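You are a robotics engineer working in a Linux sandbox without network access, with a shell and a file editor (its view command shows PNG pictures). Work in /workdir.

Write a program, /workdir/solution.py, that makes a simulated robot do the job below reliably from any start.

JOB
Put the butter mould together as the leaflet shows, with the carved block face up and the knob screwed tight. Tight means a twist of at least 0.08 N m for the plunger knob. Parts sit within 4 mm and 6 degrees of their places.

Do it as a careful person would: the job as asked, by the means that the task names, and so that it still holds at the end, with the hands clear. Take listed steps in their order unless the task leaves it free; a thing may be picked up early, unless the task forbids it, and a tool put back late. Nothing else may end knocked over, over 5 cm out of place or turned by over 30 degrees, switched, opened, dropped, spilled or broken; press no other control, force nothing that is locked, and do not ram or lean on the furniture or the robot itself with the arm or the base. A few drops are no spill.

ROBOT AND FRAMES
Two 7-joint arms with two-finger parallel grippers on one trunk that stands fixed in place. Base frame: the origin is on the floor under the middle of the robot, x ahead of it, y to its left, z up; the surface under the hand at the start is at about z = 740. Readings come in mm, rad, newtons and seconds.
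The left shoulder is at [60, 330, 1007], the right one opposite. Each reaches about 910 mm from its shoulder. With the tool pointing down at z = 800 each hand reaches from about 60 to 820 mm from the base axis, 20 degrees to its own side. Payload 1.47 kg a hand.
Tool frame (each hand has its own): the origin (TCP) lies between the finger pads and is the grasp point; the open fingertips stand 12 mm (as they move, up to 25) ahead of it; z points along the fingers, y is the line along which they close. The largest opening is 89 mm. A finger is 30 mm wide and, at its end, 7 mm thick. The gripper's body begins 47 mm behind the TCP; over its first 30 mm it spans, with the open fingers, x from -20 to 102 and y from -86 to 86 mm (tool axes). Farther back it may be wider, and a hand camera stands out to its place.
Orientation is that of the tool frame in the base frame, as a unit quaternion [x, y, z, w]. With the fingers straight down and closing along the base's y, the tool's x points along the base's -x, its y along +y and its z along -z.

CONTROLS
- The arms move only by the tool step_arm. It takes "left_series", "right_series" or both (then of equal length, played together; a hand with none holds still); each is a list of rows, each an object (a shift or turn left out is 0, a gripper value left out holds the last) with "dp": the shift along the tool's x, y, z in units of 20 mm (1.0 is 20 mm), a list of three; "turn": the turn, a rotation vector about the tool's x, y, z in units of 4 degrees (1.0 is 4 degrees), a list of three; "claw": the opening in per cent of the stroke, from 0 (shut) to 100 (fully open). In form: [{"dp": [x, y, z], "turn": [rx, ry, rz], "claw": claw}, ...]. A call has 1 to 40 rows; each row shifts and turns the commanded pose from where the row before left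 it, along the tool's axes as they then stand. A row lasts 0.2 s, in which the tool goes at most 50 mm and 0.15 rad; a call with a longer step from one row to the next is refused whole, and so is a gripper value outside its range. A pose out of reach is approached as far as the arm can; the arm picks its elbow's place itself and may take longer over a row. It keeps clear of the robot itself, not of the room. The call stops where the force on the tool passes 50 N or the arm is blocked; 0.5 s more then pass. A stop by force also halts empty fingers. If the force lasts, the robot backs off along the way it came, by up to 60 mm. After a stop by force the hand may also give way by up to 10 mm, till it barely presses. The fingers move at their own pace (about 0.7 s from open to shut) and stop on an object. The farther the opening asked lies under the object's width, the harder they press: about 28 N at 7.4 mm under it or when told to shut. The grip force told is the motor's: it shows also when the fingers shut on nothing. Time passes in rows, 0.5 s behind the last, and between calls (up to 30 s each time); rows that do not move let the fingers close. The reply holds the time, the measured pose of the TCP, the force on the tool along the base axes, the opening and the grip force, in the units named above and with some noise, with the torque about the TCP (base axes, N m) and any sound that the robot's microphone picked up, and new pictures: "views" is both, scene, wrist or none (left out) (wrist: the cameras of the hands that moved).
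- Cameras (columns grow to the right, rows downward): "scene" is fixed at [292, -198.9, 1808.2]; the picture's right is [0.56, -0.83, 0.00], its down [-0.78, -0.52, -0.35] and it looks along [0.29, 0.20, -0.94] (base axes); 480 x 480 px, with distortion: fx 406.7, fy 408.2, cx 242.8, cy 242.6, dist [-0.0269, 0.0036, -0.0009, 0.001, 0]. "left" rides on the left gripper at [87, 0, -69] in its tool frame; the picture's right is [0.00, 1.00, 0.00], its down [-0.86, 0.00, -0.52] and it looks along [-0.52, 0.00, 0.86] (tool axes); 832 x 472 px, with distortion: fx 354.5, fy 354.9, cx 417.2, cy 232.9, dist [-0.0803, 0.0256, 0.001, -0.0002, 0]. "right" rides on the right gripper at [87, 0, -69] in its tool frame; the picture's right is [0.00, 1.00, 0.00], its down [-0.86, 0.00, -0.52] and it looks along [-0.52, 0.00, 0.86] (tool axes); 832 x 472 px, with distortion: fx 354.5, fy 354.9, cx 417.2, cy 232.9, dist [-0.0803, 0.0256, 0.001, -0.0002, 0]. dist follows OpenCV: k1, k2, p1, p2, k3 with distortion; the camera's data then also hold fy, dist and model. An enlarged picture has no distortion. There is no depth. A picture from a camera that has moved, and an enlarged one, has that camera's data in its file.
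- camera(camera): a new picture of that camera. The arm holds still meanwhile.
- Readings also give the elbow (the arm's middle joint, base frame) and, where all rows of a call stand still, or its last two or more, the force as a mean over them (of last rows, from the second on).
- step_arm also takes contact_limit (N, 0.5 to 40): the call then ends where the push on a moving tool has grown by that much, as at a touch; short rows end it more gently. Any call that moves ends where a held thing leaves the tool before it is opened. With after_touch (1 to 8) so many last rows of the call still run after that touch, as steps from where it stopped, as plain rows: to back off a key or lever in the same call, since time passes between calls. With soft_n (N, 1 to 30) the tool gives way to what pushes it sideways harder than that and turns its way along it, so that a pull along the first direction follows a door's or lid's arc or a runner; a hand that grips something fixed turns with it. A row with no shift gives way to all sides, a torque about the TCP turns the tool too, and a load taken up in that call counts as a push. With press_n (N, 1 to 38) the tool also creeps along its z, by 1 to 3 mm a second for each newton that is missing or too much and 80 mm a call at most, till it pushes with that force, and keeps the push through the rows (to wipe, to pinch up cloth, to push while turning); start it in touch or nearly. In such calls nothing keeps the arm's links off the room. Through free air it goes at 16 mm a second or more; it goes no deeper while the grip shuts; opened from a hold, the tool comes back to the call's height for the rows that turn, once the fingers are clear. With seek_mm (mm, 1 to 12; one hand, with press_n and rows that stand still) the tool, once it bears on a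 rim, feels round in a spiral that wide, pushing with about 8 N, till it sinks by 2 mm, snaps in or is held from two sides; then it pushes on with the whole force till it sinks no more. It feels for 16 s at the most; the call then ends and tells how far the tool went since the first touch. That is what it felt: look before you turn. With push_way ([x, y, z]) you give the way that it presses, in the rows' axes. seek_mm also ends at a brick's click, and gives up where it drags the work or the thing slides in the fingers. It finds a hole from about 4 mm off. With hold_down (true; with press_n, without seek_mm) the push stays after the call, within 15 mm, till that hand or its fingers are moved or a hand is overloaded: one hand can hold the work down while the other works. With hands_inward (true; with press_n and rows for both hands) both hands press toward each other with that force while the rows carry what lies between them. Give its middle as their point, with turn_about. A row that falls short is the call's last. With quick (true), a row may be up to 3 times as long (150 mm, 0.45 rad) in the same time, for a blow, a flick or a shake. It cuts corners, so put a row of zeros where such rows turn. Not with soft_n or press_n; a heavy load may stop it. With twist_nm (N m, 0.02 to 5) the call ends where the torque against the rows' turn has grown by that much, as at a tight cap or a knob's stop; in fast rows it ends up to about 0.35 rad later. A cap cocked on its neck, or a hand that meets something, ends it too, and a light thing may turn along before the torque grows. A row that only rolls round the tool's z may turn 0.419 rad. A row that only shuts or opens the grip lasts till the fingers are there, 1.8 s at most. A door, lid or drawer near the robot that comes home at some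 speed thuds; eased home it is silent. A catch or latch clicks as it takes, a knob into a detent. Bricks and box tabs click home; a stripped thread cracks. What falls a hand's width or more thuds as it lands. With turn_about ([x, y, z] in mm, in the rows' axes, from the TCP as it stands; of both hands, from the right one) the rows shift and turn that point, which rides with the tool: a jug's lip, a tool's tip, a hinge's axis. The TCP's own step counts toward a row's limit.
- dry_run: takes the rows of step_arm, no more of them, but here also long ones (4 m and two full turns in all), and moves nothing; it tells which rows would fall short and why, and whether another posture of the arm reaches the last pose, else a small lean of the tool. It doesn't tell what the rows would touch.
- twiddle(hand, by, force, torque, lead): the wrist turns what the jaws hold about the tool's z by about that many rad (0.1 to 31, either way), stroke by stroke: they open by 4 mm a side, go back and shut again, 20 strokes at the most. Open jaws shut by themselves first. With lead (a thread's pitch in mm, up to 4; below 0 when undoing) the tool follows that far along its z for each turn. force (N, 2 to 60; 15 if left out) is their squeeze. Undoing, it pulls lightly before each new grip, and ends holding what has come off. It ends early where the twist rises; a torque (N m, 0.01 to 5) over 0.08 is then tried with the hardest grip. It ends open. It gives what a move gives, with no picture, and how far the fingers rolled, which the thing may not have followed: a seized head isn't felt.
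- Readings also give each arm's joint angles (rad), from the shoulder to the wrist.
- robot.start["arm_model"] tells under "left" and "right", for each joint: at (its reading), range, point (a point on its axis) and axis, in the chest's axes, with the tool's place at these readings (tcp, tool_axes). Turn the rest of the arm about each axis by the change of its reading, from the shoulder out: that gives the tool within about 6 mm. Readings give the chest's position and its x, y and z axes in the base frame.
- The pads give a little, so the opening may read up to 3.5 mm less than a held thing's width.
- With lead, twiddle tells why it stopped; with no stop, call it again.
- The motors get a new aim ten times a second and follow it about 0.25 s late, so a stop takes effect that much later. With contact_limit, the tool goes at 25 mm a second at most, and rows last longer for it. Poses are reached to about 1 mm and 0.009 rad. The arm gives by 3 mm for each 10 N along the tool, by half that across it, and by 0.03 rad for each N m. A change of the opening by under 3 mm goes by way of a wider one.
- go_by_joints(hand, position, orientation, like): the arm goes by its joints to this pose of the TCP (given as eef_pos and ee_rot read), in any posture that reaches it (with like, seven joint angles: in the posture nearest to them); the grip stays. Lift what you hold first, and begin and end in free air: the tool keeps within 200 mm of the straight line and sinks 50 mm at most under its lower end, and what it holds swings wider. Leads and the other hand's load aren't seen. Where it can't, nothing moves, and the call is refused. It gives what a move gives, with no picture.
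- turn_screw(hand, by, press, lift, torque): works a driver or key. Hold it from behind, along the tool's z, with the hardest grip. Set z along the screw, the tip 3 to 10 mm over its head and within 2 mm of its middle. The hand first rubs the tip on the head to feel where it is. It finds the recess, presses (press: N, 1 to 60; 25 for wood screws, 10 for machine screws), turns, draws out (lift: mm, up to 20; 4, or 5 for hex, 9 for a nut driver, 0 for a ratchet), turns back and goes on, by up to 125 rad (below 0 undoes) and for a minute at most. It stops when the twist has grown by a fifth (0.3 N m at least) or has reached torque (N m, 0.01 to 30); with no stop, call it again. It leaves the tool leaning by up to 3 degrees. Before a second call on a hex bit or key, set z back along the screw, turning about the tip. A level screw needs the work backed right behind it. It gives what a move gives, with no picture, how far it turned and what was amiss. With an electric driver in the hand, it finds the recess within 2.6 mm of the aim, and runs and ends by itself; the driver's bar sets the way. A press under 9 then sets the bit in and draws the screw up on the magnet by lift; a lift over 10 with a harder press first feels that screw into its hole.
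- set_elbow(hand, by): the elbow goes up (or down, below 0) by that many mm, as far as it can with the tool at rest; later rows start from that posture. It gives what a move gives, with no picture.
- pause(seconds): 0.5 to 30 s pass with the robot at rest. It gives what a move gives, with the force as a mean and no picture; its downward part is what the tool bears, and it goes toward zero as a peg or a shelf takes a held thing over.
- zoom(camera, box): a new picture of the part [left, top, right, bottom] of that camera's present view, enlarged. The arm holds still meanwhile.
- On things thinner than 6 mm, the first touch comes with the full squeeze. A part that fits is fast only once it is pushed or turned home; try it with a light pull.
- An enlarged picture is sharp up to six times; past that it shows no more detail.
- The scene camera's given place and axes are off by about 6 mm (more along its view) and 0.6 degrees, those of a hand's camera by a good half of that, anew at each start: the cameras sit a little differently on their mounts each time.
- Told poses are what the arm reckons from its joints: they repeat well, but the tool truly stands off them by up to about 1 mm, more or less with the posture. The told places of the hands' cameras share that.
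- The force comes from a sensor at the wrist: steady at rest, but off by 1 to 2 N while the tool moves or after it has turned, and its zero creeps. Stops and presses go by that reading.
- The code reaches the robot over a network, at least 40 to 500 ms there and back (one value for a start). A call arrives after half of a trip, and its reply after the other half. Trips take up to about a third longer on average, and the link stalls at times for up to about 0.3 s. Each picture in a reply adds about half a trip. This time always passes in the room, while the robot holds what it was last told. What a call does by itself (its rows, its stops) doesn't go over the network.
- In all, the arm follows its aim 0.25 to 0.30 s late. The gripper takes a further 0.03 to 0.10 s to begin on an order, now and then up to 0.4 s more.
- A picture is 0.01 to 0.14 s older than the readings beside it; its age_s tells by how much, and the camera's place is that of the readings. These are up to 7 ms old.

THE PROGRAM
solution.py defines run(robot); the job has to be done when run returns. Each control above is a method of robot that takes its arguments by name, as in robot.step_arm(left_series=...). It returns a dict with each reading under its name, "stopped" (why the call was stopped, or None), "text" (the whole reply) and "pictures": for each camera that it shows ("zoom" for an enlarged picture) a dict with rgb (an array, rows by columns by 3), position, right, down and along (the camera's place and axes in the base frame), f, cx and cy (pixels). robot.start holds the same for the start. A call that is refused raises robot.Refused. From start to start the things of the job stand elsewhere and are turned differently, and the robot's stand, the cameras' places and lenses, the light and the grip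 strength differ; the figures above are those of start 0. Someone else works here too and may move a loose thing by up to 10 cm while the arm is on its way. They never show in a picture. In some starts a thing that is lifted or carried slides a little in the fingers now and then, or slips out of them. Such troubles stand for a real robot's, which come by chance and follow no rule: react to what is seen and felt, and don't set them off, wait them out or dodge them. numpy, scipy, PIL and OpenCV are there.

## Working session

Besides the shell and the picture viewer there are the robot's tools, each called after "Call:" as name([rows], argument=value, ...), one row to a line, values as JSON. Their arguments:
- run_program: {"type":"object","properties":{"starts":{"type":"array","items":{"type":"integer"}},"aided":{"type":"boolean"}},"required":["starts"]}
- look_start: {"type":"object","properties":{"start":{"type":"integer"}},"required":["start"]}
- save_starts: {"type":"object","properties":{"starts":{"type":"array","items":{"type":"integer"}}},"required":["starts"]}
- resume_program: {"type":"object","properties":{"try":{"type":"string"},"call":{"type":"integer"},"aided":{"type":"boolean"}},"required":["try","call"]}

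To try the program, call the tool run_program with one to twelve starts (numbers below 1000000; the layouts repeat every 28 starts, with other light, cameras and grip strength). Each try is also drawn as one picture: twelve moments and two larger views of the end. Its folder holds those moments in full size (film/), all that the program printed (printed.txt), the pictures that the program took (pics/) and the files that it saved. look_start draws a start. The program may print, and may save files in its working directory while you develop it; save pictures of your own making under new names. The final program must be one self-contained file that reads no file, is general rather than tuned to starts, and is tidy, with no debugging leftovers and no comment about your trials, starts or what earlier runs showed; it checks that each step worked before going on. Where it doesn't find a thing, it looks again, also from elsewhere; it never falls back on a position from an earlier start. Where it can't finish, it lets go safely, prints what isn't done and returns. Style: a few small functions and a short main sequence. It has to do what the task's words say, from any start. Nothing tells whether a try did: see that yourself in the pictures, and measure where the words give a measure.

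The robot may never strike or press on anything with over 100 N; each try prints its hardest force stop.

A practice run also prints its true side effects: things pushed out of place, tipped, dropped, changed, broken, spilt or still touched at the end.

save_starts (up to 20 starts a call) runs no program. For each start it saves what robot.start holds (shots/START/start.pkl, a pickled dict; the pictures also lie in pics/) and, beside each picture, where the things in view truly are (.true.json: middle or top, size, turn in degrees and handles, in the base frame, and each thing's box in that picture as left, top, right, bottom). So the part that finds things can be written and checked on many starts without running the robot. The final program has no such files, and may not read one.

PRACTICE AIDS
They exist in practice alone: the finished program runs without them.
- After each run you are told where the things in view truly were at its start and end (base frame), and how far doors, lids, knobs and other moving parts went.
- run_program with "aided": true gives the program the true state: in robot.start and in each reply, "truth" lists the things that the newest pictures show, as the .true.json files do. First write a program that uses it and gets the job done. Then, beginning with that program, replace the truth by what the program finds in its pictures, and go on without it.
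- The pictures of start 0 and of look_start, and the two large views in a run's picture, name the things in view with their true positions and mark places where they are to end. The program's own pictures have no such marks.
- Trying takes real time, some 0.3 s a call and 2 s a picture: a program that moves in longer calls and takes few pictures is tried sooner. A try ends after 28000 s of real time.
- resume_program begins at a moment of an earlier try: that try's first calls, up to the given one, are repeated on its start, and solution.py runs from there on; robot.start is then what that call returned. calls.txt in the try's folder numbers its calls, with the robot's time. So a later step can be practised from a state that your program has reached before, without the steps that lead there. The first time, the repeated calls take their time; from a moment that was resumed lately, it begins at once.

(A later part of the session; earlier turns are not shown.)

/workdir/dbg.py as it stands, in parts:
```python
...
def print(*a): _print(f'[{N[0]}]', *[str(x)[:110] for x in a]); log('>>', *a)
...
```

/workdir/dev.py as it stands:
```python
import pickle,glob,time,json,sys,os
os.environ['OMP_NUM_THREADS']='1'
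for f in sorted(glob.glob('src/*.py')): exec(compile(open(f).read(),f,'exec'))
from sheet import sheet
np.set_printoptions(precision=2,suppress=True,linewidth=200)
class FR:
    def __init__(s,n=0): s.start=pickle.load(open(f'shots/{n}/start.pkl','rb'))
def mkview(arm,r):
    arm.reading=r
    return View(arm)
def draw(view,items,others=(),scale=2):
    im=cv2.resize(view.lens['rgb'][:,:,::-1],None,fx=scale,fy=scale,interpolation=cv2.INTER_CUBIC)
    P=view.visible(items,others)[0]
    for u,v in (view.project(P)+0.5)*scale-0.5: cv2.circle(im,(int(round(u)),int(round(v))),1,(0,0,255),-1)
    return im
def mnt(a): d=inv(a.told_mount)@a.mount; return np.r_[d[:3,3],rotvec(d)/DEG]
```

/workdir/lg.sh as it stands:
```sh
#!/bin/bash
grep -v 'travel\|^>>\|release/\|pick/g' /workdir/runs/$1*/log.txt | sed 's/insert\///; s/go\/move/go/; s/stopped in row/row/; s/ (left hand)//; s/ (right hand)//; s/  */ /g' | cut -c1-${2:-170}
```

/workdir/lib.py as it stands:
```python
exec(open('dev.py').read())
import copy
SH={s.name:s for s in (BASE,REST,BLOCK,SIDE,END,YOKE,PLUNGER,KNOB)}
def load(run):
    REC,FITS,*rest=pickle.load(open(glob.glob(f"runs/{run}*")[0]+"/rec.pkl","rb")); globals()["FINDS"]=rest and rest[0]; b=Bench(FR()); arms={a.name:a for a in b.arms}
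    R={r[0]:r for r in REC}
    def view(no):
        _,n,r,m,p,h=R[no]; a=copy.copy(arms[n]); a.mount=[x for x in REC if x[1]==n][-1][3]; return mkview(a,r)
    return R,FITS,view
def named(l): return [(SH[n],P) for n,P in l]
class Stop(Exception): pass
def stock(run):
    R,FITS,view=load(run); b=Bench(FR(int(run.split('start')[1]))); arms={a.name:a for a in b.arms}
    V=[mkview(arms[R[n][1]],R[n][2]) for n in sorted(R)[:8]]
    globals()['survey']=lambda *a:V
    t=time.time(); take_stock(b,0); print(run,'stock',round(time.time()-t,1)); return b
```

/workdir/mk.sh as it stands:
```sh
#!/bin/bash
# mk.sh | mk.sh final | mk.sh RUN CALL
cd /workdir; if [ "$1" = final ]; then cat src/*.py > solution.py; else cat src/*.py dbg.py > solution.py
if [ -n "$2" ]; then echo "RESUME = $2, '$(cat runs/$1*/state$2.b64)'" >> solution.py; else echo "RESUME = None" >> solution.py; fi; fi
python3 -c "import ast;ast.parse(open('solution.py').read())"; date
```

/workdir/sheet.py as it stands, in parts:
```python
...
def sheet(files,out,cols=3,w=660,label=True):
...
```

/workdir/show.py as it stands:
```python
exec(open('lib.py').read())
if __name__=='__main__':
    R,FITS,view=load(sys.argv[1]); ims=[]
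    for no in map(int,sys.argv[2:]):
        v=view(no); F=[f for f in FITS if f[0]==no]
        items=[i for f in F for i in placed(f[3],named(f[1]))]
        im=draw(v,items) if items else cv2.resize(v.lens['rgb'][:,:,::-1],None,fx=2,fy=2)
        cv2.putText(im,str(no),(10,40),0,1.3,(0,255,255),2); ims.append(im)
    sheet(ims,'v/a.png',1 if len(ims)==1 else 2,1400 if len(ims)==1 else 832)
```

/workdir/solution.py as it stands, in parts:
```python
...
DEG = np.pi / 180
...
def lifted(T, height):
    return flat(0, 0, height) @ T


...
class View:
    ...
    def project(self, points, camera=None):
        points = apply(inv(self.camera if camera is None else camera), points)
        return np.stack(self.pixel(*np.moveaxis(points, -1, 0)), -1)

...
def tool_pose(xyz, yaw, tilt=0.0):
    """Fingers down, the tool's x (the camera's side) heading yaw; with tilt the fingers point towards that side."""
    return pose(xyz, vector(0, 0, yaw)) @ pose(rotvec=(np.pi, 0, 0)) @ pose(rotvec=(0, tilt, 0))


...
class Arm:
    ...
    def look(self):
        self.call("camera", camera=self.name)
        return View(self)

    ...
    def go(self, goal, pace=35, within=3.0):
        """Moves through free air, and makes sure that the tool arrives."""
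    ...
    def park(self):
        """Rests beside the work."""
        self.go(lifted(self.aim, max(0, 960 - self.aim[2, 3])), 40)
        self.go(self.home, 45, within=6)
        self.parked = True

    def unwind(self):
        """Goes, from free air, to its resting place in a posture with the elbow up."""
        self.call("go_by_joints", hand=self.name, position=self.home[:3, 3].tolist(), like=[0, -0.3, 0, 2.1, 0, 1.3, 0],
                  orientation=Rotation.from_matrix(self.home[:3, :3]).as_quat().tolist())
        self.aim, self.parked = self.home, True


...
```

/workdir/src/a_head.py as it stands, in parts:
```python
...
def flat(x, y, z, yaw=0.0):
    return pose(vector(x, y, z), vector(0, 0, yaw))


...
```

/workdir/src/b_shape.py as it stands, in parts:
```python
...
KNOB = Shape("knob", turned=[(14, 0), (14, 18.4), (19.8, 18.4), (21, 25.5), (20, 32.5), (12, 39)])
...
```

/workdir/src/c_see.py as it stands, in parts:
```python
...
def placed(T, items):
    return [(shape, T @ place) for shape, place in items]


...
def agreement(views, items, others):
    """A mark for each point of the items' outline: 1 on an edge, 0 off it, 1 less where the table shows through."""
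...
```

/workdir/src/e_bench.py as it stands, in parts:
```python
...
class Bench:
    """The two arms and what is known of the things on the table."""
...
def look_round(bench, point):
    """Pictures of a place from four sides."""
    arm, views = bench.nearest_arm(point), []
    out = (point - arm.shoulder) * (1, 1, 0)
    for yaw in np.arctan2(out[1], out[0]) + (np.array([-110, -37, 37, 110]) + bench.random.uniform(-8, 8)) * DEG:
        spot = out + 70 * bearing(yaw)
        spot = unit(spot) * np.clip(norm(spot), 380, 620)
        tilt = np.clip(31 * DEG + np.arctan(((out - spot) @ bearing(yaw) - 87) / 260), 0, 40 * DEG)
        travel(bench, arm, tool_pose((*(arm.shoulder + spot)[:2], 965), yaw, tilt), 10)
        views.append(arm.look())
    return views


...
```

```bash
cd /workdir && ./lg.sh 021_start10 150 | grep -v 'truth\|pick\|^[0-9]* [0-9s/]* . take_stock' | head -120; cat t12.out
```

```text
1 3s/2 l unwind 0 [ 400.1 430.4 1029.4] F [-1.2 0. -0.7] M [ 0.06 -0.18 0.04] w 88.7 0.0 
2 7s/4 r unwind 0 [ 400. -429.6 1030.6] F [-0.4 0.3 1.1] M [-0.04 -0.06 0. ] w 88.7 0.1 
== state 19 place_base () cpu 20
27 74s/82 l place_base 10 [372.6 96.1 787.4] F [2.3 1.8 0.3] M [-0.08 0.22 0.05] w 51.3 25.5 
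 fit sight_base 30 base 0.97 [ 1.55 -0.03 -1. ] [0.01 0.13 0.32]
== state 30 fit_part block cpu 21
 fit refit_hold 38 block 0.95 [-0. 0. 0.04] [ 0. -0.01 -0. ]
 fit refit_hold 38 block 0.95 [0.02 0. 0.09] [ 0.01 -0.09 -0.01]
 fit sight_base 38 base 0.97 [-0.55 -0.13 -0.98] [ 0.07 0.13 -0.01]
39 92s/101 l line_up/go 3 [440.8 80. 800.4] F [ 0.2 -0.2 -0.1] M [0.03 0.02 0. ] w 50.7 21.8 
40 93s/103 l feel 6 [440.7 80. 793.2] F [-0.4 -0.1 0.5] M [ 0.02 -0.03 0.01] w 50.7 21.9 row 6: TOUCH 
 fit sight_base 43 base 0.97 [ 0.31 -0.06 -0.88] [0.05 0.17 0.01]
 fit 43 block 0.98 [ 0.35 -0.39 0.3 ] [ 0.16 0.23 -0. ]
== state 43 fit_part side cpu 22
 fit refit_hold 53 side 0.92 [-0.02 -0.03 0.02] [ 0. 0.02 -0. ]
 fit refit_hold 53 side 0.91 [-0.4 -0.05 0.8 ] [0.04 0.51 0.04]
 fit sight_base 53 base 0.98 [ 0.18 0.21 -0.68] [-0.21 0.04 -0.09]
54 116s/130 l line_up/go 1 [458.1 41.8 843.9] F [ 0.1 0.3 -0.6] M [-0.05 0.01 0.01] w 12.9 22.3 
55 120s/134 l feel 15 [457.8 42.4 819.3] F [ 0.4 -0.5 0.1] M [ 0. -0.04 -0.01] w 12.9 21.8 row 15: TOUCH 
 fit sight_base 58 base 0.98 [-0.18 0.02 -0.63] [-0.17 0.07 -0.05]
 fit 58 side 0.93 [-0.16 0.25 -0.08] [0.43 0.06 0.03]
== state 58 fit_part side cpu 23
 fit refit_hold 68 side 0.86 [ 0.04 -0.05 0.02] [ 0.01 -0.01 -0. ]
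 fit refit_hold 68 side 0.88 [0.16 0.04 0.41] [ 0.1 -0.21 -0. ]
 fit sight_base 68 base 0.96 [ 0.34 -0.2 -0.79] [0.23 0.01 0.05]
69 141s/160 l line_up/go 1 [473.4 105. 843.3] F [-0.1 -0.1 -1.1] M [ 0.03 -0.03 0.02] w 12.9 20.8 
70 144s/164 l feel 14 [473.6 105.2 824.6] F [ 0.1 -0.6 -1.4] M [ 0.07 0. -0.01] w 12.9 20.4 row 12: TOUCH 
71 151s/173 l jiggle/wipe 30 [473.8 104.7 819. ] F [-0.7 1.2 4.7] M [0.01 0.03 0.02] w 12.9 20.1 
72 152s/176 l feel 2 [473.4 104.8 819.1] F [-0.8 0.6 1.1] M [ 0.02 -0.13 0.04] w 12.9 20.9 row 2: TOUCH 
 fit sight_base 75 base 0.96 [-0.02 -0.24 -0.77] [0.2 0.04 0.02]
 fit 75 side 0.95 [0.27 0.02 0.12] [ 0.27 0.06 -0.26]
== state 75 fit_part end piece cpu 23
 fit refit_hold 84 end piece 0.83 [ 0. -0.03 -0.02] [-0.01 0. 0. ]
 fit refit_hold 84 end piece 0.91 [ 1.88 -0.04 1.26] [-0.04 -1.89 0.01]
 fit sight_base 84 base 0.95 [-0.31 0.74 -0.57] [ 0.04 -0.07 -0.01]
85 175s/208 l line_up/go 3 [387. 92.8 886.3] F [ 0.5 -0.1 -0.1] M [ 0.01 0.08 -0.01] w 11.9 22.2 
86 182s/218 l feel 31 [386.7 93.6 832.5] F [-0.1 0.2 -0.1] M [-0.05 0.03 0. ] w 11.9 22.8 row 30: TOUCH 
87 188s/228 l jiggle/wipe 30 [387.3 92.9 832.2] F [0.7 1.1 3.4] M [0.01 0.07 0. ] w 11.9 21.9 
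88 190s/231 l feel 4 [387.2 92.8 832.1] F [-0.4 -0.2 1.1] M [0.08 0.01 0.01] w 11.9 22.5 row 3: TOUCH 
89 196s/242 l jiggle/wipe 30 [386.9 93.4 832.1] F [0.1 0.4 3.2] M [ 0.18 -0.1 0. ] w 11.9 22.1 
90 198s/245 l feel 4 [386.7 93.3 831.9] F [-0.1 -0.2 0.2] M [0.04 0.05 0.01] w 11.9 21.9 row 3: TOUCH 
 fit sight_base 93 base 0.92 [ 0.03 -0.18 -1.06] [ 0.17 -0.18 0.04]
 fit 93 end piece 0.87 [-0.25 -0.22 0.39] [0.06 0.03 0.17]
== state 93 fit_part end piece cpu 24
 fit refit_hold 102 end piece 0.83 [ 0.01 0.03 -0.01] [-0. 0. -0.]
 fit refit_hold 102 end piece 0.87 [ 1.9 -0.04 1.38] [-0.07 -1.96 -0. ]
 fit sight_base 102 base 0.94 [ 0.55 -1.02 -0.53] [ 0.1 -0.17 0.08]
103 223s/283 l line_up/go 3 [496.6 66. 886. ] F [-0.3 0.3 -0.3] M [-0.05 -0.05 -0.01] w 11.9 24.0 
104 230s/293 l feel 30 [496.6 66.8 832.3] F [0.4 0.1 0.1] M [0.05 0.04 0. ] w 11.9 24.3 row 29: TOUCH 
105 236s/306 l jiggle/wipe 30 [496.5 65.5 832.2] F [-1.2 0.8 4. ] M [ 0.15 -0.05 0.04] w 11.9 23.4 
106 238s/309 l feel 4 [496.3 65.5 831.9] F [0.3 0.2 0.3] M [0.01 0.09 0. ] w 11.9 23.9 row 3: TOUCH 
 fit sight_base 109 base 0.95 [-0.22 0.44 -0.44] [ 0.23 0.06 -0. ]
 fit 109 end piece 0.88 [-0.25 0.16 0.32] [-0.06 0.05 -0.24]
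== state 109 fit_part yoke cpu 25
 fit refit_hold 120 yoke 0.89 [ 0.03 0.06 -0.02] [ 0.02 0. -0. ]
 fit refit_hold 120 yoke 0.89 [ 0.34 0.1 -0.54] [ 0.12 0.57 -0.01]
 fit sight_base 120 base 0.94 [ 0.05 0.52 -0.1 ] [-0.02 0.15 -0.15]
121 266s/346 r line_up/go 3 [367.8 98.1 896.7] F [ 0.1 0. -0.4] M [0. 0. 0.01] w 16.0 22.8 
122 271s/350 r feel 19 [368.1 97.9 863.4] F [-0.1 -0.3 0.3] M [-0.01 -0.04 0. ] w 16.0 23.1 row 19: TOUCH 
 fit sight_base 125 base 0.95 [0.15 0.33 0.82] [-0.05 0.17 -0.05]
 fit 125 yoke 0.89 [-0.51 -0.35 -0.28] [-0.03 0.07 0.12]
== state 125 fit_part yoke cpu 26
 fit refit_hold 135 yoke 0.93 [ 0.03 -0.01 -0.03] [0.01 0. 0. ]
 fit refit_hold 135 yoke 0.92 [-0.32 0.04 -0.48] [0.07 0.2 0.09]
 fit sight_base 135 base 0.92 [-0.31 -0.72 -0.29] [-0.06 0.13 0.1 ]
136 296s/382 r line_up/go 3 [516.4 61.6 897.4] F [ 0. 0. -0.4] M [0. 0. 0.01] w 16.0 23.1 
137 297s/383 r line_up/go 1 [515.7 60.8 897.5] F [-0.1 -0.3 -0.6] M [0.03 0. 0. ] w 16.0 23.4 
138 298s/384 r line_up/go 1 [515.5 62.2 897.2] F [-0.3 0.1 -0.8] M [-0.01 -0.05 0.01] w 16.0 23.4 
139 303s/391 r feel 19 [515.8 61.7 864. ] F [-0.1 -0.3 0.4] M [-0.01 0.01 0. ] w 16.0 23.7 row 19: TOUCH 
 fit sight_base 142 base 0.91 [ 0.33 0.65 -0.57] [ 0.06 0.04 -0.08]
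 fit 142 yoke 0.88 [0.26 0.09 0.02] [ 0.03 -0.15 0.2 ]
== state 142 fit_part plunger cpu 27
 fit refit_hold 152 plunger 0.79 [-0.05 0.12 -0.02] [0.03 0.03 0.11]
 fit refit_hold 152 plunger 0.81 [0.07 0.61 0.76] [ 1.32 -0.01 -0.11]
 fit sight_base 152 base 0.93 [ 0.4 -0.19 -0.61] [0.07 0.02 0.02]
153 324s/419 r line_up/go 3 [442.9 79.9 906.7] F [ 0.2 0. -0.7] M [-0.02 0.03 0. ] w 24.1 26.2 
154 331s/429 r feel 30 [442.4 80.8 850.6] F [ 0.1 -0.1 0.3] M [-0.01 -0.02 0. ] w 24.1 26.3 row 30: TOUCH 
 fit sight_base 157 base 0.92 [-0.2 0.04 -0.05] [ 0.03 0.01 -0.03]
 fit 157 plunger 0.76 [ 0.02 -1.02 0.38] [ 0.62 -0.1 -0.05]
== state 157 fit_part knob cpu 28
 plan knob [ 785.1 -190. 759.5] up [0. 0. 1.] -> ('right', 42, 'lean', 7, 7, array([ 750. , -210. , 759.5]), 'up', array([0., 0., 1.])) cpu 2
 fit refit_hold 167 knob 0.83 [-0.04 -0.01 -0.01] [-0. 0. 0.]
 fit refit_hold 167 knob 0.82 [-0.32 0.03 -0.18] [ 0.06 0.3 -0. ]
168 352s/459 r shift_part/set_down/go 1 [ 750.3 -210.7 788.4] F [-0.1 0.1 -0.3] M [-0.02 -0.03 0. ] w 41.5 26.5 
169 355s/462 r shift_part/set_down/feel 8 [ 750.1 -210.2 777.7] F [-0.1 -0.1 0.2] M [0.01 0. 0.01] w 41.5 26.4 row 8: TOUCH 
== state 171 fit_part knob cpu 30
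 fit refit_hold 179 knob 0.79 [-0.04 0.03 -0. ] [ 0. 0. -0.]
 fit refit_hold 179 knob 0.78 [-0.2 0.09 -0.09] [ 0.15 0.09 -0. ]
 fit sight_base 179 base 0.92 [ 0.92 -0.45 -0.79] [ 0.04 -0.02 -0.1 ]
180 375s/486 r set_on_thread/line_up/go 5 [442.8 79.8 901.6] F [-0.3 0.1 -0.4] M [-0.02 -0.05 0. ] w 41.5 26.5 
181 376s/487 r set_on_thread/line_up/go 1 [442.8 79.7 901.3] F [ 0.1 -0.2 -0.3] M [0.02 0.01 0. ] w 41.5 26.3 
182 378s/490 r set_on_thread/feel 10 [443.3 80. 897.6] F [-0.2 0.3 0.4] M [-0.03 -0.03 0. ] w 41.5 26.8 row 9: TOUCH 
183 442s/575 r tighten 0 [441.8 79.8 894.8] F [ 0. 0.2 -0.2] M [-0.03 0. 0.01] w 60.9 0.0 
184 504s/674 r tighten 0 [441.1 79.4 891.7] F [-0.1 0.4 -0.5] M [-0.05 0. -0.01] w 60.9 0.1 
185 527s/706 r tighten 0 [441. 79.4 892.2] F [0. 0.3 0.1] M [-0.04 0.01 0. ] w 60.9 0.1 the twist at the wrist rose to the torque asked for 
 fit update 191 base 0.94 [-1.47 0.49 -0.86] [0.48 0.06 0.16]
 fit update 191 rest 0.95 [-0.53 -0.18 -1.07] [-0.13 0.21 -0.05]
 fit update 191 side 0.92 [-0.38 -0.93 -1.39] [0.15 0.01 0.03]
 fit update 191 side 0.93 [-0.47 -0.57 -1.51] [-0.13 -0.16 0.34]
 fit update 191 yoke 0.93 [ 0.55 0.19 -0.77] [-0.05 0.23 -0.07]
 fit update 191 yoke 0.93 [-0.46 0.18 -0.64] [ 0.23 -0.06 -0.16]
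198 556s/739 l park/go 12 [ 400.9 429.9 1030. ] F [-0.9 0.3 -0.5] M [-0.02 -0.14 0.02] w 9.9 0.0 
block 1 13 gap58 [608. 157.] [l w16/32 lean6>6 d28 up[-1,0,0] 1s] [l w51/67 lean31>59 d408 up[0,0,1] 0s] l
block 1 14 gap18 [255.  30.] [r w16/32 lean6>6 d58 up[-1,0,0] 0s] [r w51/67 lean38>52 d331 up[0,0,1] 0s] l
block 2 9 gap25 [428. 102.] [r w51/67 lean41>49 d78 up[0,0,1] 0s] r
block 2 23 gap16 [440. -64.] [r w51/67 lean36>54 d227 up[0,0,1] 1s] r
block 3 24 gap27 [324. 253.] [l w16/32 lean38>52 d250 up[1,0,0] 0s] [l w51/67 lean40>50 d38 up[0,0,1] 0s] l
block 3 0 gap16 [441. -19.] [r w16/32 lean37>53 d38 up[-1,0,0] 0s] [l w51/67 lean50>40 d67 up[0,0,1] 1s] l
block 4 2 gap25 [373.  53.] [r w16/32 lean33>57 d44 up[-1,0,0] 0s] [l w51/67 lean32>58 d205 up[0,0,1] 0s] l
block 4 6 gap42 [ 297. -248.] [r w16/32 lean37>53 d88 up[-1,0,0] 0s] [l w51/67 lean30>60 d8 up[0,0,1] 0s] l
block 5 16 gap58 [ 380. -130.] [l w51/67 lean46>44 d41 up[1,0,0] 0s] [r w51/67 lean38>52 d248 up[0,0,1] 0s] r
block 5 10 gap52 [309. 255.] [r w51/67 lean37>53 d98 up[-1,0,0] 0s] [l w51/67 lean50>40 d59 up[0,0,1] 0s] r
side 1 25 gap33 [ 402. -106.] [l w13/29 lean50>40 d44 up[0,0,1] 1s] l
side 1 14 gap10 [426. 243.] [r w13/29 lean48>42 d28 up[0,0,1] 0s] l
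side 2 14 gap23 [612. 163.] [l w13/29 lean1>1 d14 up[1,0,0] 0s] [r w13/29 lean54>36 d353 up[0,0,1] 0s] r
side 2 8 gap15 [ 695. -115.] [l w13/29 lean54>36 d392 up[0,0,1] 0s] l
side 3 24 gap47 [386. -95.] [r w60/76 lean27>63 d169 up[-1,0,0] 0s] [l w13/29 lean57>33 d174 up[0,0,1] 0s] l
side 3 12 gap31 [361. -76.] [l w60/76 lean46>44 d66 up[1,0,0] 0s] [r w13/29 lean45>45 d69 up[0,0,1] 0s] l
side 4 0 gap51 [ 488. -158.] [r w60/76 lean30>60 d99 up[1,0,0] 0s] [r w13/29 lean46>44 d58 up[0,0,1] 0s] r
side 4 12 gap18 [330. -81.] [l w60/76 lean38>52 d39 up[-1,0,0] 0s] [r w13/29 lean49>41 d54 up[0,0,1] 0s] l
side 5 26 gap15 [540. 154.] [l w13/29 lean25>65 d46 up[1,0,0] 0s] [l w13/29 lean32>58 d95 up[0,0,1] 0s] l
side 5 26 gap22 [260. 107.] [r w13/29 lean25>65 d199 up[1,0,0] 0s] [l w13/29 lean53>37 d5 up[0,0,1] 0s] r
end piece 1 2 gap18 [422. 121.] [r w12/28 lean37>53 d106 up[0,0,1] 1s] l
end piece 1 1 gap54 [ 683. -229.] [r w12/28 lean57>33 d144 up[0,0,1] 0s] r
end piece 2 9 gap41 [ 450. -214.] [r w12/28 lean31>59 d173 up[0,0,1] 0s] r
end piece 2 13 gap20 [540. 156.] [r w12/28 lean37>53 d123 up[0,0,1] 0s] l
end piece 3 2 gap28 [405.  46.] [l w59/75 lean32>58 d106 up[0,0,1] 0s] l
end piece 3 23 gap31 [559. 129.] [l w59/75 lean43>47 d180 up[0,0,1] 0s] l
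end piece 4 3 gap38 [476. 178.] [r w59/75 lean30>60 d108 up[0,0,1] 0s] l
end piece 4 17 gap10 [583. -86.] [l w64/80 lean48>42 d118 up[-1,0,0] 0s] [r w12/28 lean43>47 d90 up[0,0,1] 1s] l
end piece 5 14 gap52 [388. 257.] [l w12/28 lean35>55 d152 up[-1,0,0] 0s] [l w12/28 lean30>60 d73 up[0,0,1] 0s] l
end piece 5 23 gap55 [277.  63.] [l w12/28 lean34>56 d159 up[-1,0,0] 0s] [r w12/28 lean38>52 d95 up[0,0,1] 1s] r
yoke 1 4 gap28 [532. -47.] [r w16/32 lean55>35 d171 up[0,0,1] 0s] r
yoke 1 19 gap25 [480. 165.] [l w16/32 lean40>50 d101 up[0,0,1] 0s] l
yoke 2 15 gap27 [441. 163.] [r w16/32 lean43>47 d159 up[0,0,1] 0s] l
yoke 2 2 gap20 [585. 216.] [l w16/32 lean38>52 d76 up[0,0,1] 0s] l
yoke 3 9 gap8 [518. 202.] [r w34/50 lean41>49 d81 up[1,0,0] 0s] [r w16/32 lean51>39 d64 up[0,0,1] 0s] l
yoke 3 25 gap50 [319. -26.] [r w34/50 lean36>54 d75 up[-1,0,0] 0s] [l w16/32 lean42>48 d70 up[0,0,1] 0s] r
yoke 4 6 gap50 [332. 277.] [l w34/50 lean36>54 d58 up[1,0,0] 0s] [r w16/32 lean30>60 d75 up[0,0,1] 0s] l
yoke 4 7 gap21 [ 323. -153.] [r w34/50 lean36>54 d68 up[1,0,0] 0s] [l w16/32 lean47>43 d61 up[0,0,1] 0s] r
yoke 5 13 gap10 [305. -60.] [l w16/32 lean31>59 d37 up[-1,0,0] 0s] [r w16/32 lean50>40 d51 up[0,0,1] 0s] r
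yoke 5 8 gap22 [452.  93.] [r w16/32 lean43>47 d7 up[1,0,0] 0s] [l w16/32 lean44>46 d29 up[0,0,1] 0s] r
plunger 1 23 gap36 [449. 195.] [l w24/40 lean40>50 d186 up[0,0,1] 0s] l
plunger 1 19 gap18 [278. 166.] [r w24/40 lean50>48 d135 up[0,0,1] 0s] l
plunger 2 24 gap32 [378. 306.] [r w24/40 lean1>1 d88 up[1,0,0] 0s] [r w24/40 lean37>53 d135 up[0,0,1] 0s] l
plunger 2 16 gap55 [651. 160.] [l w24/40 lean46>44 d14 up[0,0,1] 0s] l
plunger 3 19 gap10 [543. 146.] [l w24/40 lean45>45 d180 up[0,0,1] 0s] l
plunger 3 14 gap34 [592. 110.] [l w24/40 lean39>51 d80 up[0,0,1] 0s] l
plunger 4 16 gap38 [731.  63.] [l w24/40 lean45>45 d58 up[0,0,1] 0s] l
plunger 4 15 gap18 [357. -42.] [r w24/40 lean50>40 d125 up[0,0,1] 0s] r
plunger 5 14 gap52 [628. 166.] [r w50/66 lean47>43 d92 up[-1,0,0] 0s] [l w24/40 lean42>48 d96 up[0,0,1] 0s] l
plunger 5 25 gap50 [338. -91.] [l w50/66 lean28>62 d5 up[-1,0,0] 0s] [r w24/40 lean46>44 d39 up[0,0,1] 0s] r
knob 1 10 gap12 [785. 310.] [l w42/58 lean52>38 d68 up[0,0,1] 1s] l
knob 1 12 gap12 [403. 184.] [r w39/55 lean0>0 d43 up[-1,0,0] 0s] [r w42/58 lean32>58 d85 up[0,0,1] 0s] l
knob 2 23 gap22 [629. -59.] [l w42/58 lean1>1 d227 up[1,0,0] 1s] [l w42/58 lean52>38 d168 up[0,0,1] 0s] l
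knob 2 3 gap49 [473. 178.] [r w42/58 lean40>50 d124 up[0,0,1] 0s] l
knob 3 21 gap14 [388. -52.] [r w39/55 lean33>57 d328 up[1,0,0] 0s] [l w42/58 lean36>54 d181 up[0,0,1] 0s] l
knob 3 23 gap35 [531. 176.] [l w39/55 lean34>56 d268 up[1,0,0] 1s] [r w42/58 lean54>36 d101 up[0,0,1] 0s] l
knob 4 26 gap45 [ 386. -211.] [l w42/58 lean37>53 d105 up[0,0,1] 0s] l
knob 4 1 gap16 [602. -80.] [l w42/58 lean2>2 d27 up[0,-1,0] 0s] [r w39/55 lean52>38 d195 up[-1,0,0] 1s] [l w42/58 lean51>39 d20 up[0,0,1] 0s] r
knob 5 23 gap19 [362. 158.] [r w42/58 lean5>5 d63 up[0,0,-1] 0s] [r w42/58 lean53>37 d41 up[1,0,0] 0s] [l w42/58 lean40>50 d231 up[0,0,1] 0s] l
knob 5 12 gap35 [541. 191.] [l w42/58 lean52>38 d289 up[-1,0,0] 1s] [l w42/58 lean62>28 d20 up[0,0,1] 0s] l
```

View /workdir/runs/021_start10/film.png

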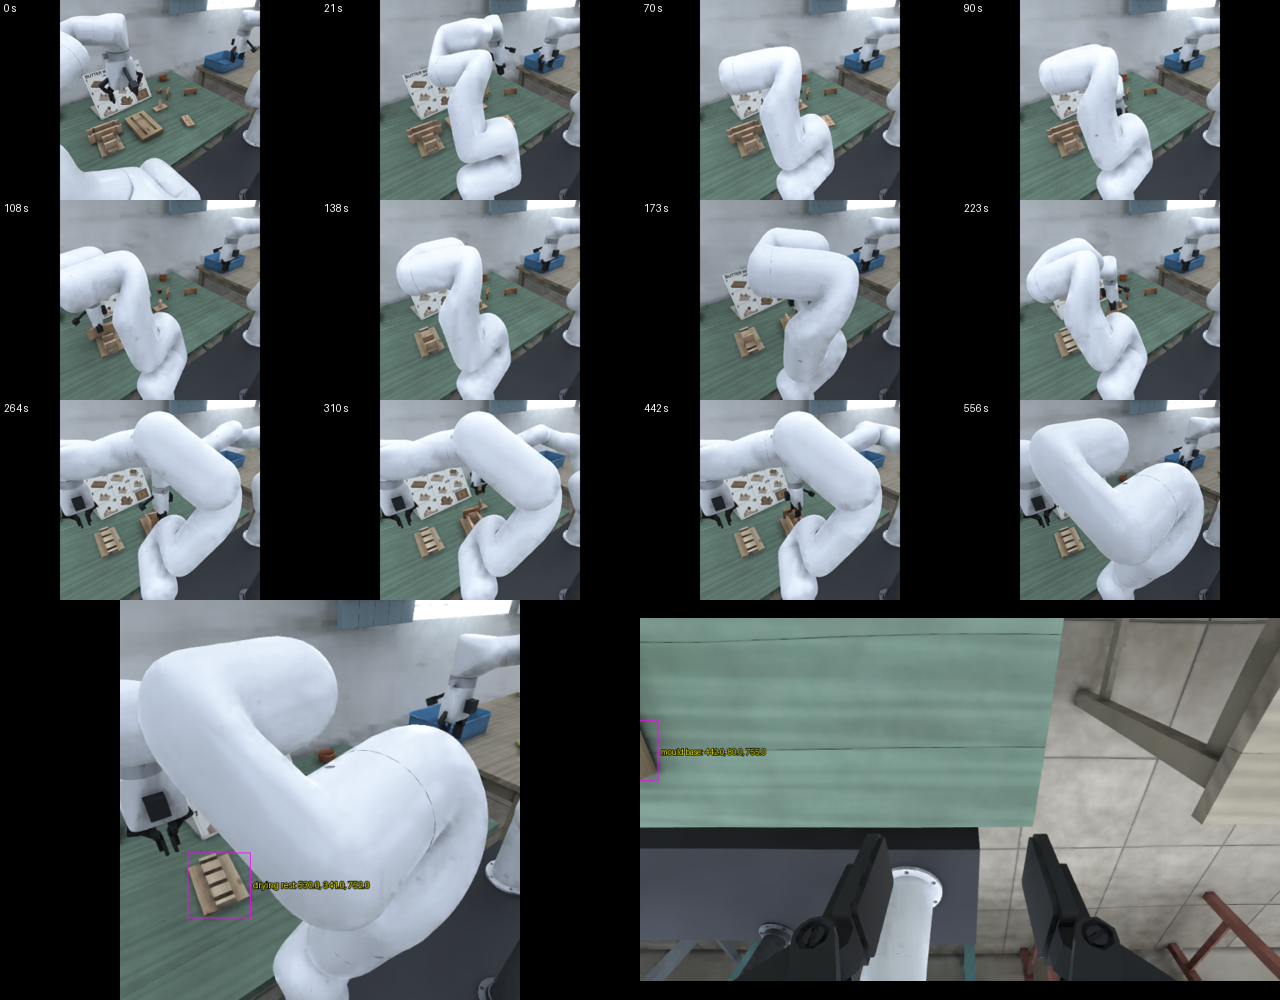

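```bash
cd /workdir && grep -n 'truth\|update' runs/021_start10/log.txt | cut -c1-140 | tail -32; cat pfit.py | head -50; cat t8.py | head -40
```

```text
19:   truth held base off [-0.03 -0.18 -0.  ] tilt 0 mine 0.0 yaw -179.0 mine 1.4
30:   truth held block off [1.18 0.26 0.  ] tilt 0 mine 0.0 yaw 163.0 mine 162.8
34:   truth held block off [1.27 0.1  0.12] tilt 0 mine 0.3 yaw 167.0 mine 166.6
50:   truth held side off [-0.13  0.28  0.  ] tilt 0 mine 0.0 yaw 85.0 mine 85.0
55:   truth held side off [ 0.26 -0.29  0.84] tilt 0 mine 0.3 yaw -13.0 mine -13.2
71:   truth held side off [-0.22  0.88  0.  ] tilt 0 mine 0.0 yaw 85.0 mine 85.1
76:   truth held side off [0.83 0.57 0.92] tilt 0 mine 0.2 yaw 166.0 mine 166.5
94:   truth held end piece off [ 0.5  -0.54  0.  ] tilt 0 mine 0.0 yaw -95.0 mine -95.0
98:   truth held end piece off [ 1.26 -0.15 -0.25] tilt 0 mine 0.1 yaw 77.0 mine 76.4
118:   truth held end piece off [ 0.54 -0.3   0.  ] tilt 0 mine 0.0 yaw -95.0 mine -94.8
122:   truth held end piece off [ 0.47  0.9  -0.51] tilt 0 mine 0.1 yaw 76.0 mine 76.9
141:   truth held yoke off [-0.93  0.7  -0.  ] tilt 1 mine 0.0 yaw 134.0 mine 134.0
146:   truth held yoke off [0.2  0.05 0.53] tilt 0 mine 0.2 yaw -103.0 mine -103.3
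162:   truth held yoke off [0.06 0.14 0.  ] tilt 0 mine 0.0 yaw 69.0 mine 69.3
167:   truth held yoke off [0.3  0.57 0.43] tilt 0 mine 0.3 yaw 76.0 mine 76.4
185:   truth held plunger off [ 0.2   0.16 -0.5 ] tilt 0 mine 0.0 yaw 88.0 mine 87.8
190:   truth held plunger off [-0.2   0.34  0.57] tilt 0 mine 0.1 yaw 166.0 mine 166.4
208:   truth held knob off [-0.51  0.26  0.5 ] tilt 0 mine 0.0 yaw 177.0 mine -0.0
212:   truth held knob off [ 0.96 -0.6   0.52] tilt 0 mine 0.0 yaw 177.0 mine -0.0
224:   truth held knob off [0.79 0.13 0.5 ] tilt 0 mine 0.0 yaw 177.0 mine -0.0
228:   truth held knob off [-0.04  1.1   0.77] tilt 0 mine 0.3 yaw -151.0 mine 31.2
246:   fit update 191 base 0.94 [-1.47  0.49 -0.86] [0.48 0.06 0.16]
247:   fit update 191 rest 0.95 [-0.53 -0.18 -1.07] [-0.13  0.21 -0.05]
248:   fit update 191 side 0.92 [-0.38 -0.93 -1.39] [0.15 0.01 0.03]
249:   fit update 191 side 0.93 [-0.47 -0.57 -1.51] [-0.13 -0.16  0.34]
250:   fit update 191 yoke 0.93 [ 0.55  0.19 -0.77] [-0.05  0.23 -0.07]
251:   fit update 191 yoke 0.93 [-0.46  0.18 -0.64] [ 0.23 -0.06 -0.16]
exec(open('show.py').read().split("if __name__")[0])
def pfit(make,p0,obs,steps=(4,3,2,1.5,1,1),prior=2.):
    """obs: list of (views,T,others); T has x,y,yaw free, each view a small shift"""
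    p=np.array(p0,float); Ts=[o[1] for o in obs]
    for w in steps:
        rows=[];nv=sum(len(o[0]) for o in obs); n=len(p)+3*len(obs)+3*nv; k=0
        for j,((V,_,oth),T) in enumerate(zip(obs,Ts)):
            for v in V:
                eye=apply(inv(T),v.camera[:3,3]); S=make(*p); P,Tg,O=S.outline(eye,2.0137)
                vis=~S.hides(P+0.1*O,eye); W=apply(T,P)
                for s,U in [*oth,*v.hand]: vis&=~s.hides(apply(inv(U),W),apply(inv(U),v.camera[:3,3]))
                at=v.project(W); vis&=((at>6)&(at<[825,465])).all(1)
                if vis.sum()>10:
                    nor,st,off=v.edges(W[vis],Tg[vis]@T[:3,:3].T,12); o,wt=nearest_edges(st,off,np.zeros(vis.sum()),w)
                    J=np.zeros((vis.sum(),n)); d=lambda Q:((v.project(Q[vis])-at[vis])*nor).sum(1)*1e4
                    for i in range(len(p)):
                        q=p.copy(); q[i]+=1e-4; Q=make(*q).outline(eye,2.0137)[0]
                        if Q.shape==P.shape: J[:,i]=d(apply(T,Q))
                    for i,e in enumerate(np.eye(3)*1e-4): J[:,len(p)+3*j+i]=d(apply(T@flat(e[0],e[1],0,e[2]*DEG),P)); J[:,len(p)+3*len(obs)+3*k+i]=d(W+e)
                    rows.append((J*np.sqrt(wt)[:,None],o*np.sqrt(wt)))
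                k+=1
        J=np.vstack([r[0] for r in rows]); r=np.concatenate([r[1] for r in rows])
        x=np.linalg.solve(J.T@J+np.diag([1/prior**2]*len(p)+[.1]*3*len(obs)+[30]*3*nv),J.T@r); p+=x[:len(p)]
        Ts=[T@flat(*x[len(p)+3*j:][:2],0,x[len(p)+3*j+2]*DEG) for j,T in enumerate(Ts)]
    print(p); return make(*p),Ts
def lev(T): T=upright(T); T[2,3]=TABLE; return T
if __name__=='__main__':
    R6,_,v6=load('016'); SV=[v6(n) for n in sorted(R6)[:8]]; R,FITS,view=load('018'); m={}
    CV={n:view(n) for n in (148,151,117,120,133,136,124,140)}
    for v in SV: v.arm=CV[148].arm if v.arm.name=='right' else view(sorted(R)[5]).arm
    F=lambda n:[f for f in FITS if f[0]==n][0]
    mk=lambda L,W,t,r,h,r2,r3,top:Shape('p',[box(L,W,(0,t))],turned=[(r,t),(r,h),(r2,h),(r2,top-1.2),(r3,top)])
    S,Ts=pfit(mk,(98.6,50.6,12,12,68,5.6,4.8,79),[(SV+[CV[148]],lev(F(148)[3]),[]),([CV[151]],lev(F(151)[3]),[])])
    ims=[draw(CV[151],[(S,Ts[1])],scale=3)[400:1300,800:1700]]
    mk=lambda L,W,H,g,h:Shape('y',[box(L,W,(0,H))],[box(g,W+1,(-1,h))])
    S,Ts=pfit(mk,(102.8,16,58,79.2,25),[(SV+[CV[117]],lev(F(117)[3]),named(F(117)[4])),(SV+[CV[133]],lev(F(133)[3]),named(F(133)[4]))])
    ims.append(draw(CV[140],[i for f in FITS if f[0]==140 for i in placed(f[3],named(f[1]))][1:],scale=3)[300:1400,700:1800])
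    sheet(ims,'v/a.png',2,850)
exec(open('pfit.py').read().split("if __name__=='__main__':\n    R6")[0])
R,FITS,view=load('020_start24')
F=lambda n,name:[f for f in FITS if f[0]==n and f[1][0][0]==name][-1]
mk=lambda r0,h0,r1,r2,h2,r3,h3,r4,h4:Shape('k',turned=[(r0,0),(r0,h0),(r1,h0),(r2,h2),(r3,h3),(r4,h4)])
obs=[([view(n)],lev(F(n,'knob')[3]),[]) for n in (176,179)]
obs[0][0].extend(view(n) for n in (14,16,18,20))
S,Ts=pfit(mk,(14,17.3,18.8,21,24.8,20,32.4,11,39),obs,steps=(6,4,3,2,2,1.5,1,1))
ims=[draw(obs[1][0][0],[(S,Ts[1])],scale=3)[650:1350,900:1600]]
def collect(name,zs):
    obs=[]
    for run in ('020_start24','020_start13','020_start10','018'):
        R,FITS,view=load(run)
        for f in FITS:
            if f[1][0][0]==name and R[f[0]][4] is None:
                T=upright(f[3]); T[2,3]=min(zs,key=lambda z:abs(z-T[2,3]))
                obs.append(([view(f[0])],T,named(f[4])))
    return obs
mk=lambda L,W,z0,H,s0,s1,sd,n0,n1,nd:Shape('s',[box(L,W,(z0,H))],mirrored(box((s0,s1),(W/2-sd,W),(10,H+1)),0)+mirrored(box((n0,n1),W+1,(H-nd,H+1)),0))
obs=collect('side',(746,762)); S,Ts=pfit(mk,(180,13,0.1,60,49.6,62.6,4,67.4,84.7,5),obs)
mk=lambda L,W,z0,H:Shape('e',[box(L,W,(z0,H))])
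obs=collect('end piece',(746,770)); S,Ts=pfit(mk,(58.8,12,0.1,64),obs)
ims.append(draw(obs[1][0][0],[(S,Ts[1])],scale=3)[500:1200,900:1600])
mk=lambda L,W,z0,H,g,h:Shape('y',[box(L,W,(z0,H))],[box(g,W+1,(-5,h))])
obs=collect('yoke',(740,793)); S,Ts=pfit(mk,(102.2,16,0.1,58,79.4,24.5),obs)
v=view(16); T=obs[0][1]; u,w=(v.project(apply(T,(0,0,30)))*6).astype(int)
ims.append(draw(v,[(S,T)],scale=6)[max(w-350,0):w+350,max(u-350,0):u+350])
sheet(ims,'v/a.png',3,600)
```

```bash
cd /workdir && cat > t13.py <<'EOF'
exec(open('lib.py').read())
R,FITS,view=load('021')
nos=[n for n in R if n>=190]; print(nos)
F=[f for f in FITS if f[0]==191]
items=placed(F[0][3],named(F[0][1]))+[(KNOB,F[0][3]@flat(0,0,109.4))]
V=[view(n) for n in nos]
for it in items: print(it[0].name,len(agreement(V,[it],[i for i in items if i is not it])),end='; ')
sheet([draw(v,items) for v in V],'v/a.png',2,760)
EOF
python3 t13.py
```

```text
[191, 193, 195, 197]
base 732; block 8; side 268; side 253; end piece 108; end piece 119; yoke 363; yoke 443; plunger 126; knob 121; 
```

View /workdir/v/a.png

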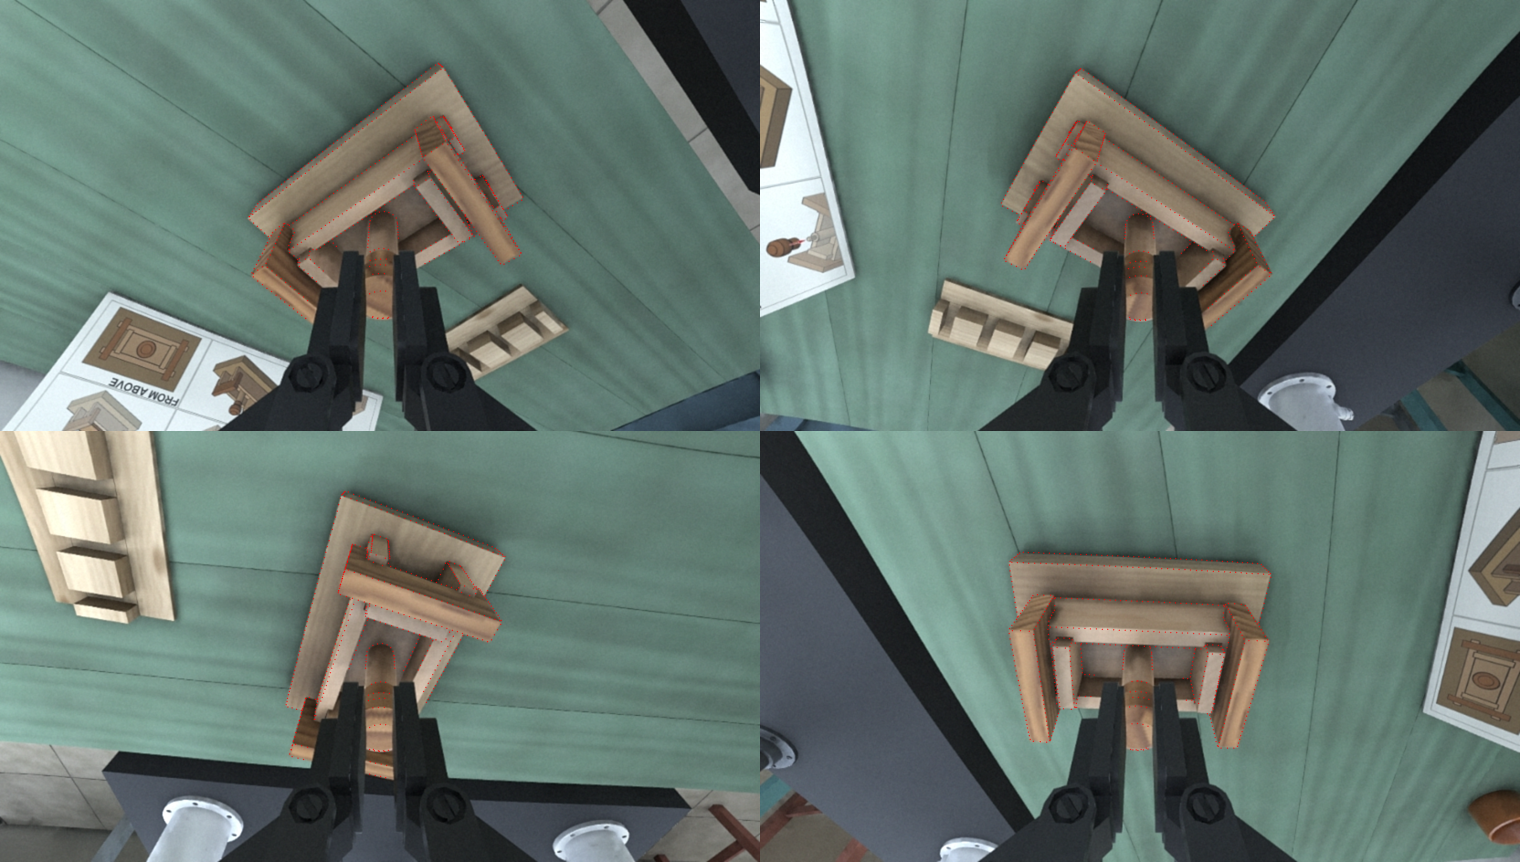

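```bash
cd /workdir && sed -i 's/travel(bench, arm, tool_pose((\*(arm.shoulder + spot)\[:2\], 965), yaw, tilt), 10)/travel(bench, arm, tool_pose((*(arm.shoulder + spot)[:2], 965), yaw, tilt), OPEN)/' src/e_bench.py && ./mk.sh && cat >> solution.py <<'EOF'
def run(robot):
    b = Bench(robot); out = []
    for arm in b.arms: arm.unwind()
    def shot(arm, target, yaw, dist, tilt):
        T = tool_pose((0, 0, 0), yaw, tilt); C = T @ arm.mount
        T[:3, 3] = target - dist * C[:3, 2] - C[:3, 3]
        arm.go(lifted(T, 1000 - T[2, 3])); arm.go(T); v = arm.look(); u, w = v.project(np.array(target, float))
        z = robot.zoom(camera=arm.name, box=[int(u - 150), int(w - 90), int(u + 150), int(w + 90)])['pictures']['zoom']
        out.append((dict(arm.reading), z)); arm.go(lifted(T, 1000 - T[2, 3]))
    L, Rr = b.arms
    shot(L, (455, 347, 770), -5 * DEG + np.pi, 200, -20 * DEG)
    L.park()
    shot(Rr, (612, -369, 765), -21 * DEG + np.pi, 200, -20 * DEG)
    shot(Rr, (605, -67, 775), 0 * DEG + np.pi, 210, -20 * DEG)
    pickle.dump(out, open('z.pkl', 'wb'))
EOF
```

```text
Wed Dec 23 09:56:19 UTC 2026
```

```bash
cd /workdir && sed -i 's/-5 \* DEG + np.pi, 200/158 * DEG, 200/; s/(612, -369, 765), -21 \* DEG + np.pi/(612, -369, 765), -21 * DEG/; s/(605, -67, 775), 0 \* DEG + np.pi/(605, -67, 775), 0 * DEG/' solution.py && tail -7 solution.py
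```

```text
        out.append((dict(arm.reading), z)); arm.go(lifted(T, 1000 - T[2, 3]))
    L, Rr = b.arms
    shot(L, (455, 347, 770), 158 * DEG, 200, -20 * DEG)
    L.park()
    shot(Rr, (612, -369, 765), -21 * DEG, 200, -20 * DEG)
    shot(Rr, (605, -67, 775), 0 * DEG, 210, -20 * DEG)
    pickle.dump(out, open('z.pkl', 'wb'))
```

Call:
run_program(starts=[10], aided=true)

```text
start 10: the program crashed; ended at 27 s after 11 calls; force stops 0; side effects: none; picture: runs/022_start10/film.png
truly, at the start (base frame, mm): mould base middle [516.0, 125.0, 755.0], turned -179.0 degrees; carved block middle [388.0, -124.0, 748.0], turned 163.0 degrees; long side middle [555.0, 338.0, 776.0], turned 85.0 degrees; end piece middle [455.0, 347.0, 778.0], turned -95.0 degrees; mould yoke middle [700.0, -208.0, 769.0], turned 134.0 degrees; long side middle [605.0, 334.0, 776.0], turned 85.0 degrees; end piece middle [505.0, 343.0, 778.0], turned -95.0 degrees; mould yoke middle [612.0, -369.0, 769.0], turned 69.0 degrees; butter plunger middle [605.0, -67.0, 779.0], turned 88.0 degrees; plunger knob middle [784.0, -190.0, 759.0], turned 177.0 degrees; drying rest middle [530.0, 341.0, 752.0], turned -95.0 degrees
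truly, at the end (base frame, mm): mould base middle [516.0, 125.0, 755.0], turned -179.0 degrees; carved block middle [388.0, -124.0, 748.0], turned 163.0 degrees; long side middle [555.0, 338.0, 776.0], turned 85.0 degrees; end piece middle [455.0, 347.0, 778.0], turned -95.0 degrees; mould yoke middle [700.0, -208.0, 769.0], turned 134.0 degrees; long side middle [605.0, 334.0, 776.0], turned 85.0 degrees; end piece middle [505.0, 343.0, 778.0], turned -95.0 degrees; mould yoke middle [612.0, -369.0, 769.0], turned 69.0 degrees; butter plunger middle [605.0, -67.0, 779.0], turned 88.0 degrees; drying rest middle [530.0, 341.0, 752.0], turned -95.0 degrees; ramekin middle [950.0, -350.0, 761.0], turned -86.0 degrees
Traceback (most recent call last):
  File "solution.py", line 1485, in run
    shot(Rr, (612, -369, 765), -21 * DEG, 200, -20 * DEG)
    ~~~~^^^^^^^^^^^^^^^^^^^^^^^^^^^^^^^^^^^^^^^^^^^^^^^^^
  File "solution.py", line 1479, in shot
    arm.go(lifted(T, 1000 - T[2, 3])); arm.go(T); v = arm.look(); u, w = v.project(np.array(target, float))
    ~~~~~~^^^^^^^^^^^^^^^^^^^^^^^^^^^
  File "solution.py", line 714, in go
    raise Trouble(f"the {self.name} arm fell short of its aim")
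<run_path>.Trouble: the right arm fell short of its aim
```

```bash
cd /workdir; ./mk.sh; ls runs/022_start10/pics runs/022_start10; tail -5 runs/022_start10/log.txt | cut -c1-200
```

```text
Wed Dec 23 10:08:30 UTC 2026
runs/022_start10:
calls.txt
film
film.png
log.txt
pics
printed.txt
solution.py

runs/022_start10/pics:
000_left.json
000_left.png
000_right.json
000_right.png
000_scene.json
000_scene.png
007_left.json
007_left.png
008_zoom.json
008_zoom.png
6 17s/23 l shot/go 5 [407.8 367.5 999.7] F [-0.6  0.3 -0.1] M [-0.03 -0.09 -0.01] w 88.7 0.0  
7 22s/28 l park/go 22 [ 400.6  429.7 1030.8] F [-0.9 -0.8 -1.2] M [ 0.18 -0.13  0.03] w 88.7 0.2  
8 24s/33 r shot/go 8 [ 648.3 -388.7 1000.5] F [-0.2  0.6  0.9] M [-0.12 -0.08  0.03] w 88.7 0.1  
9 26s/34 r shot/go 1 [ 648.2 -388.7 1000.5] F [-0.3  0.7  1. ] M [-0.11 -0.08  0.03] w 88.7 0.0  
10 26s/35 r shot/go 1 [ 648.7 -387.7  999.5] F [-0.4  0.6  1. ] M [-0.11 -0.11  0.03] w 88.7 0.0  
```

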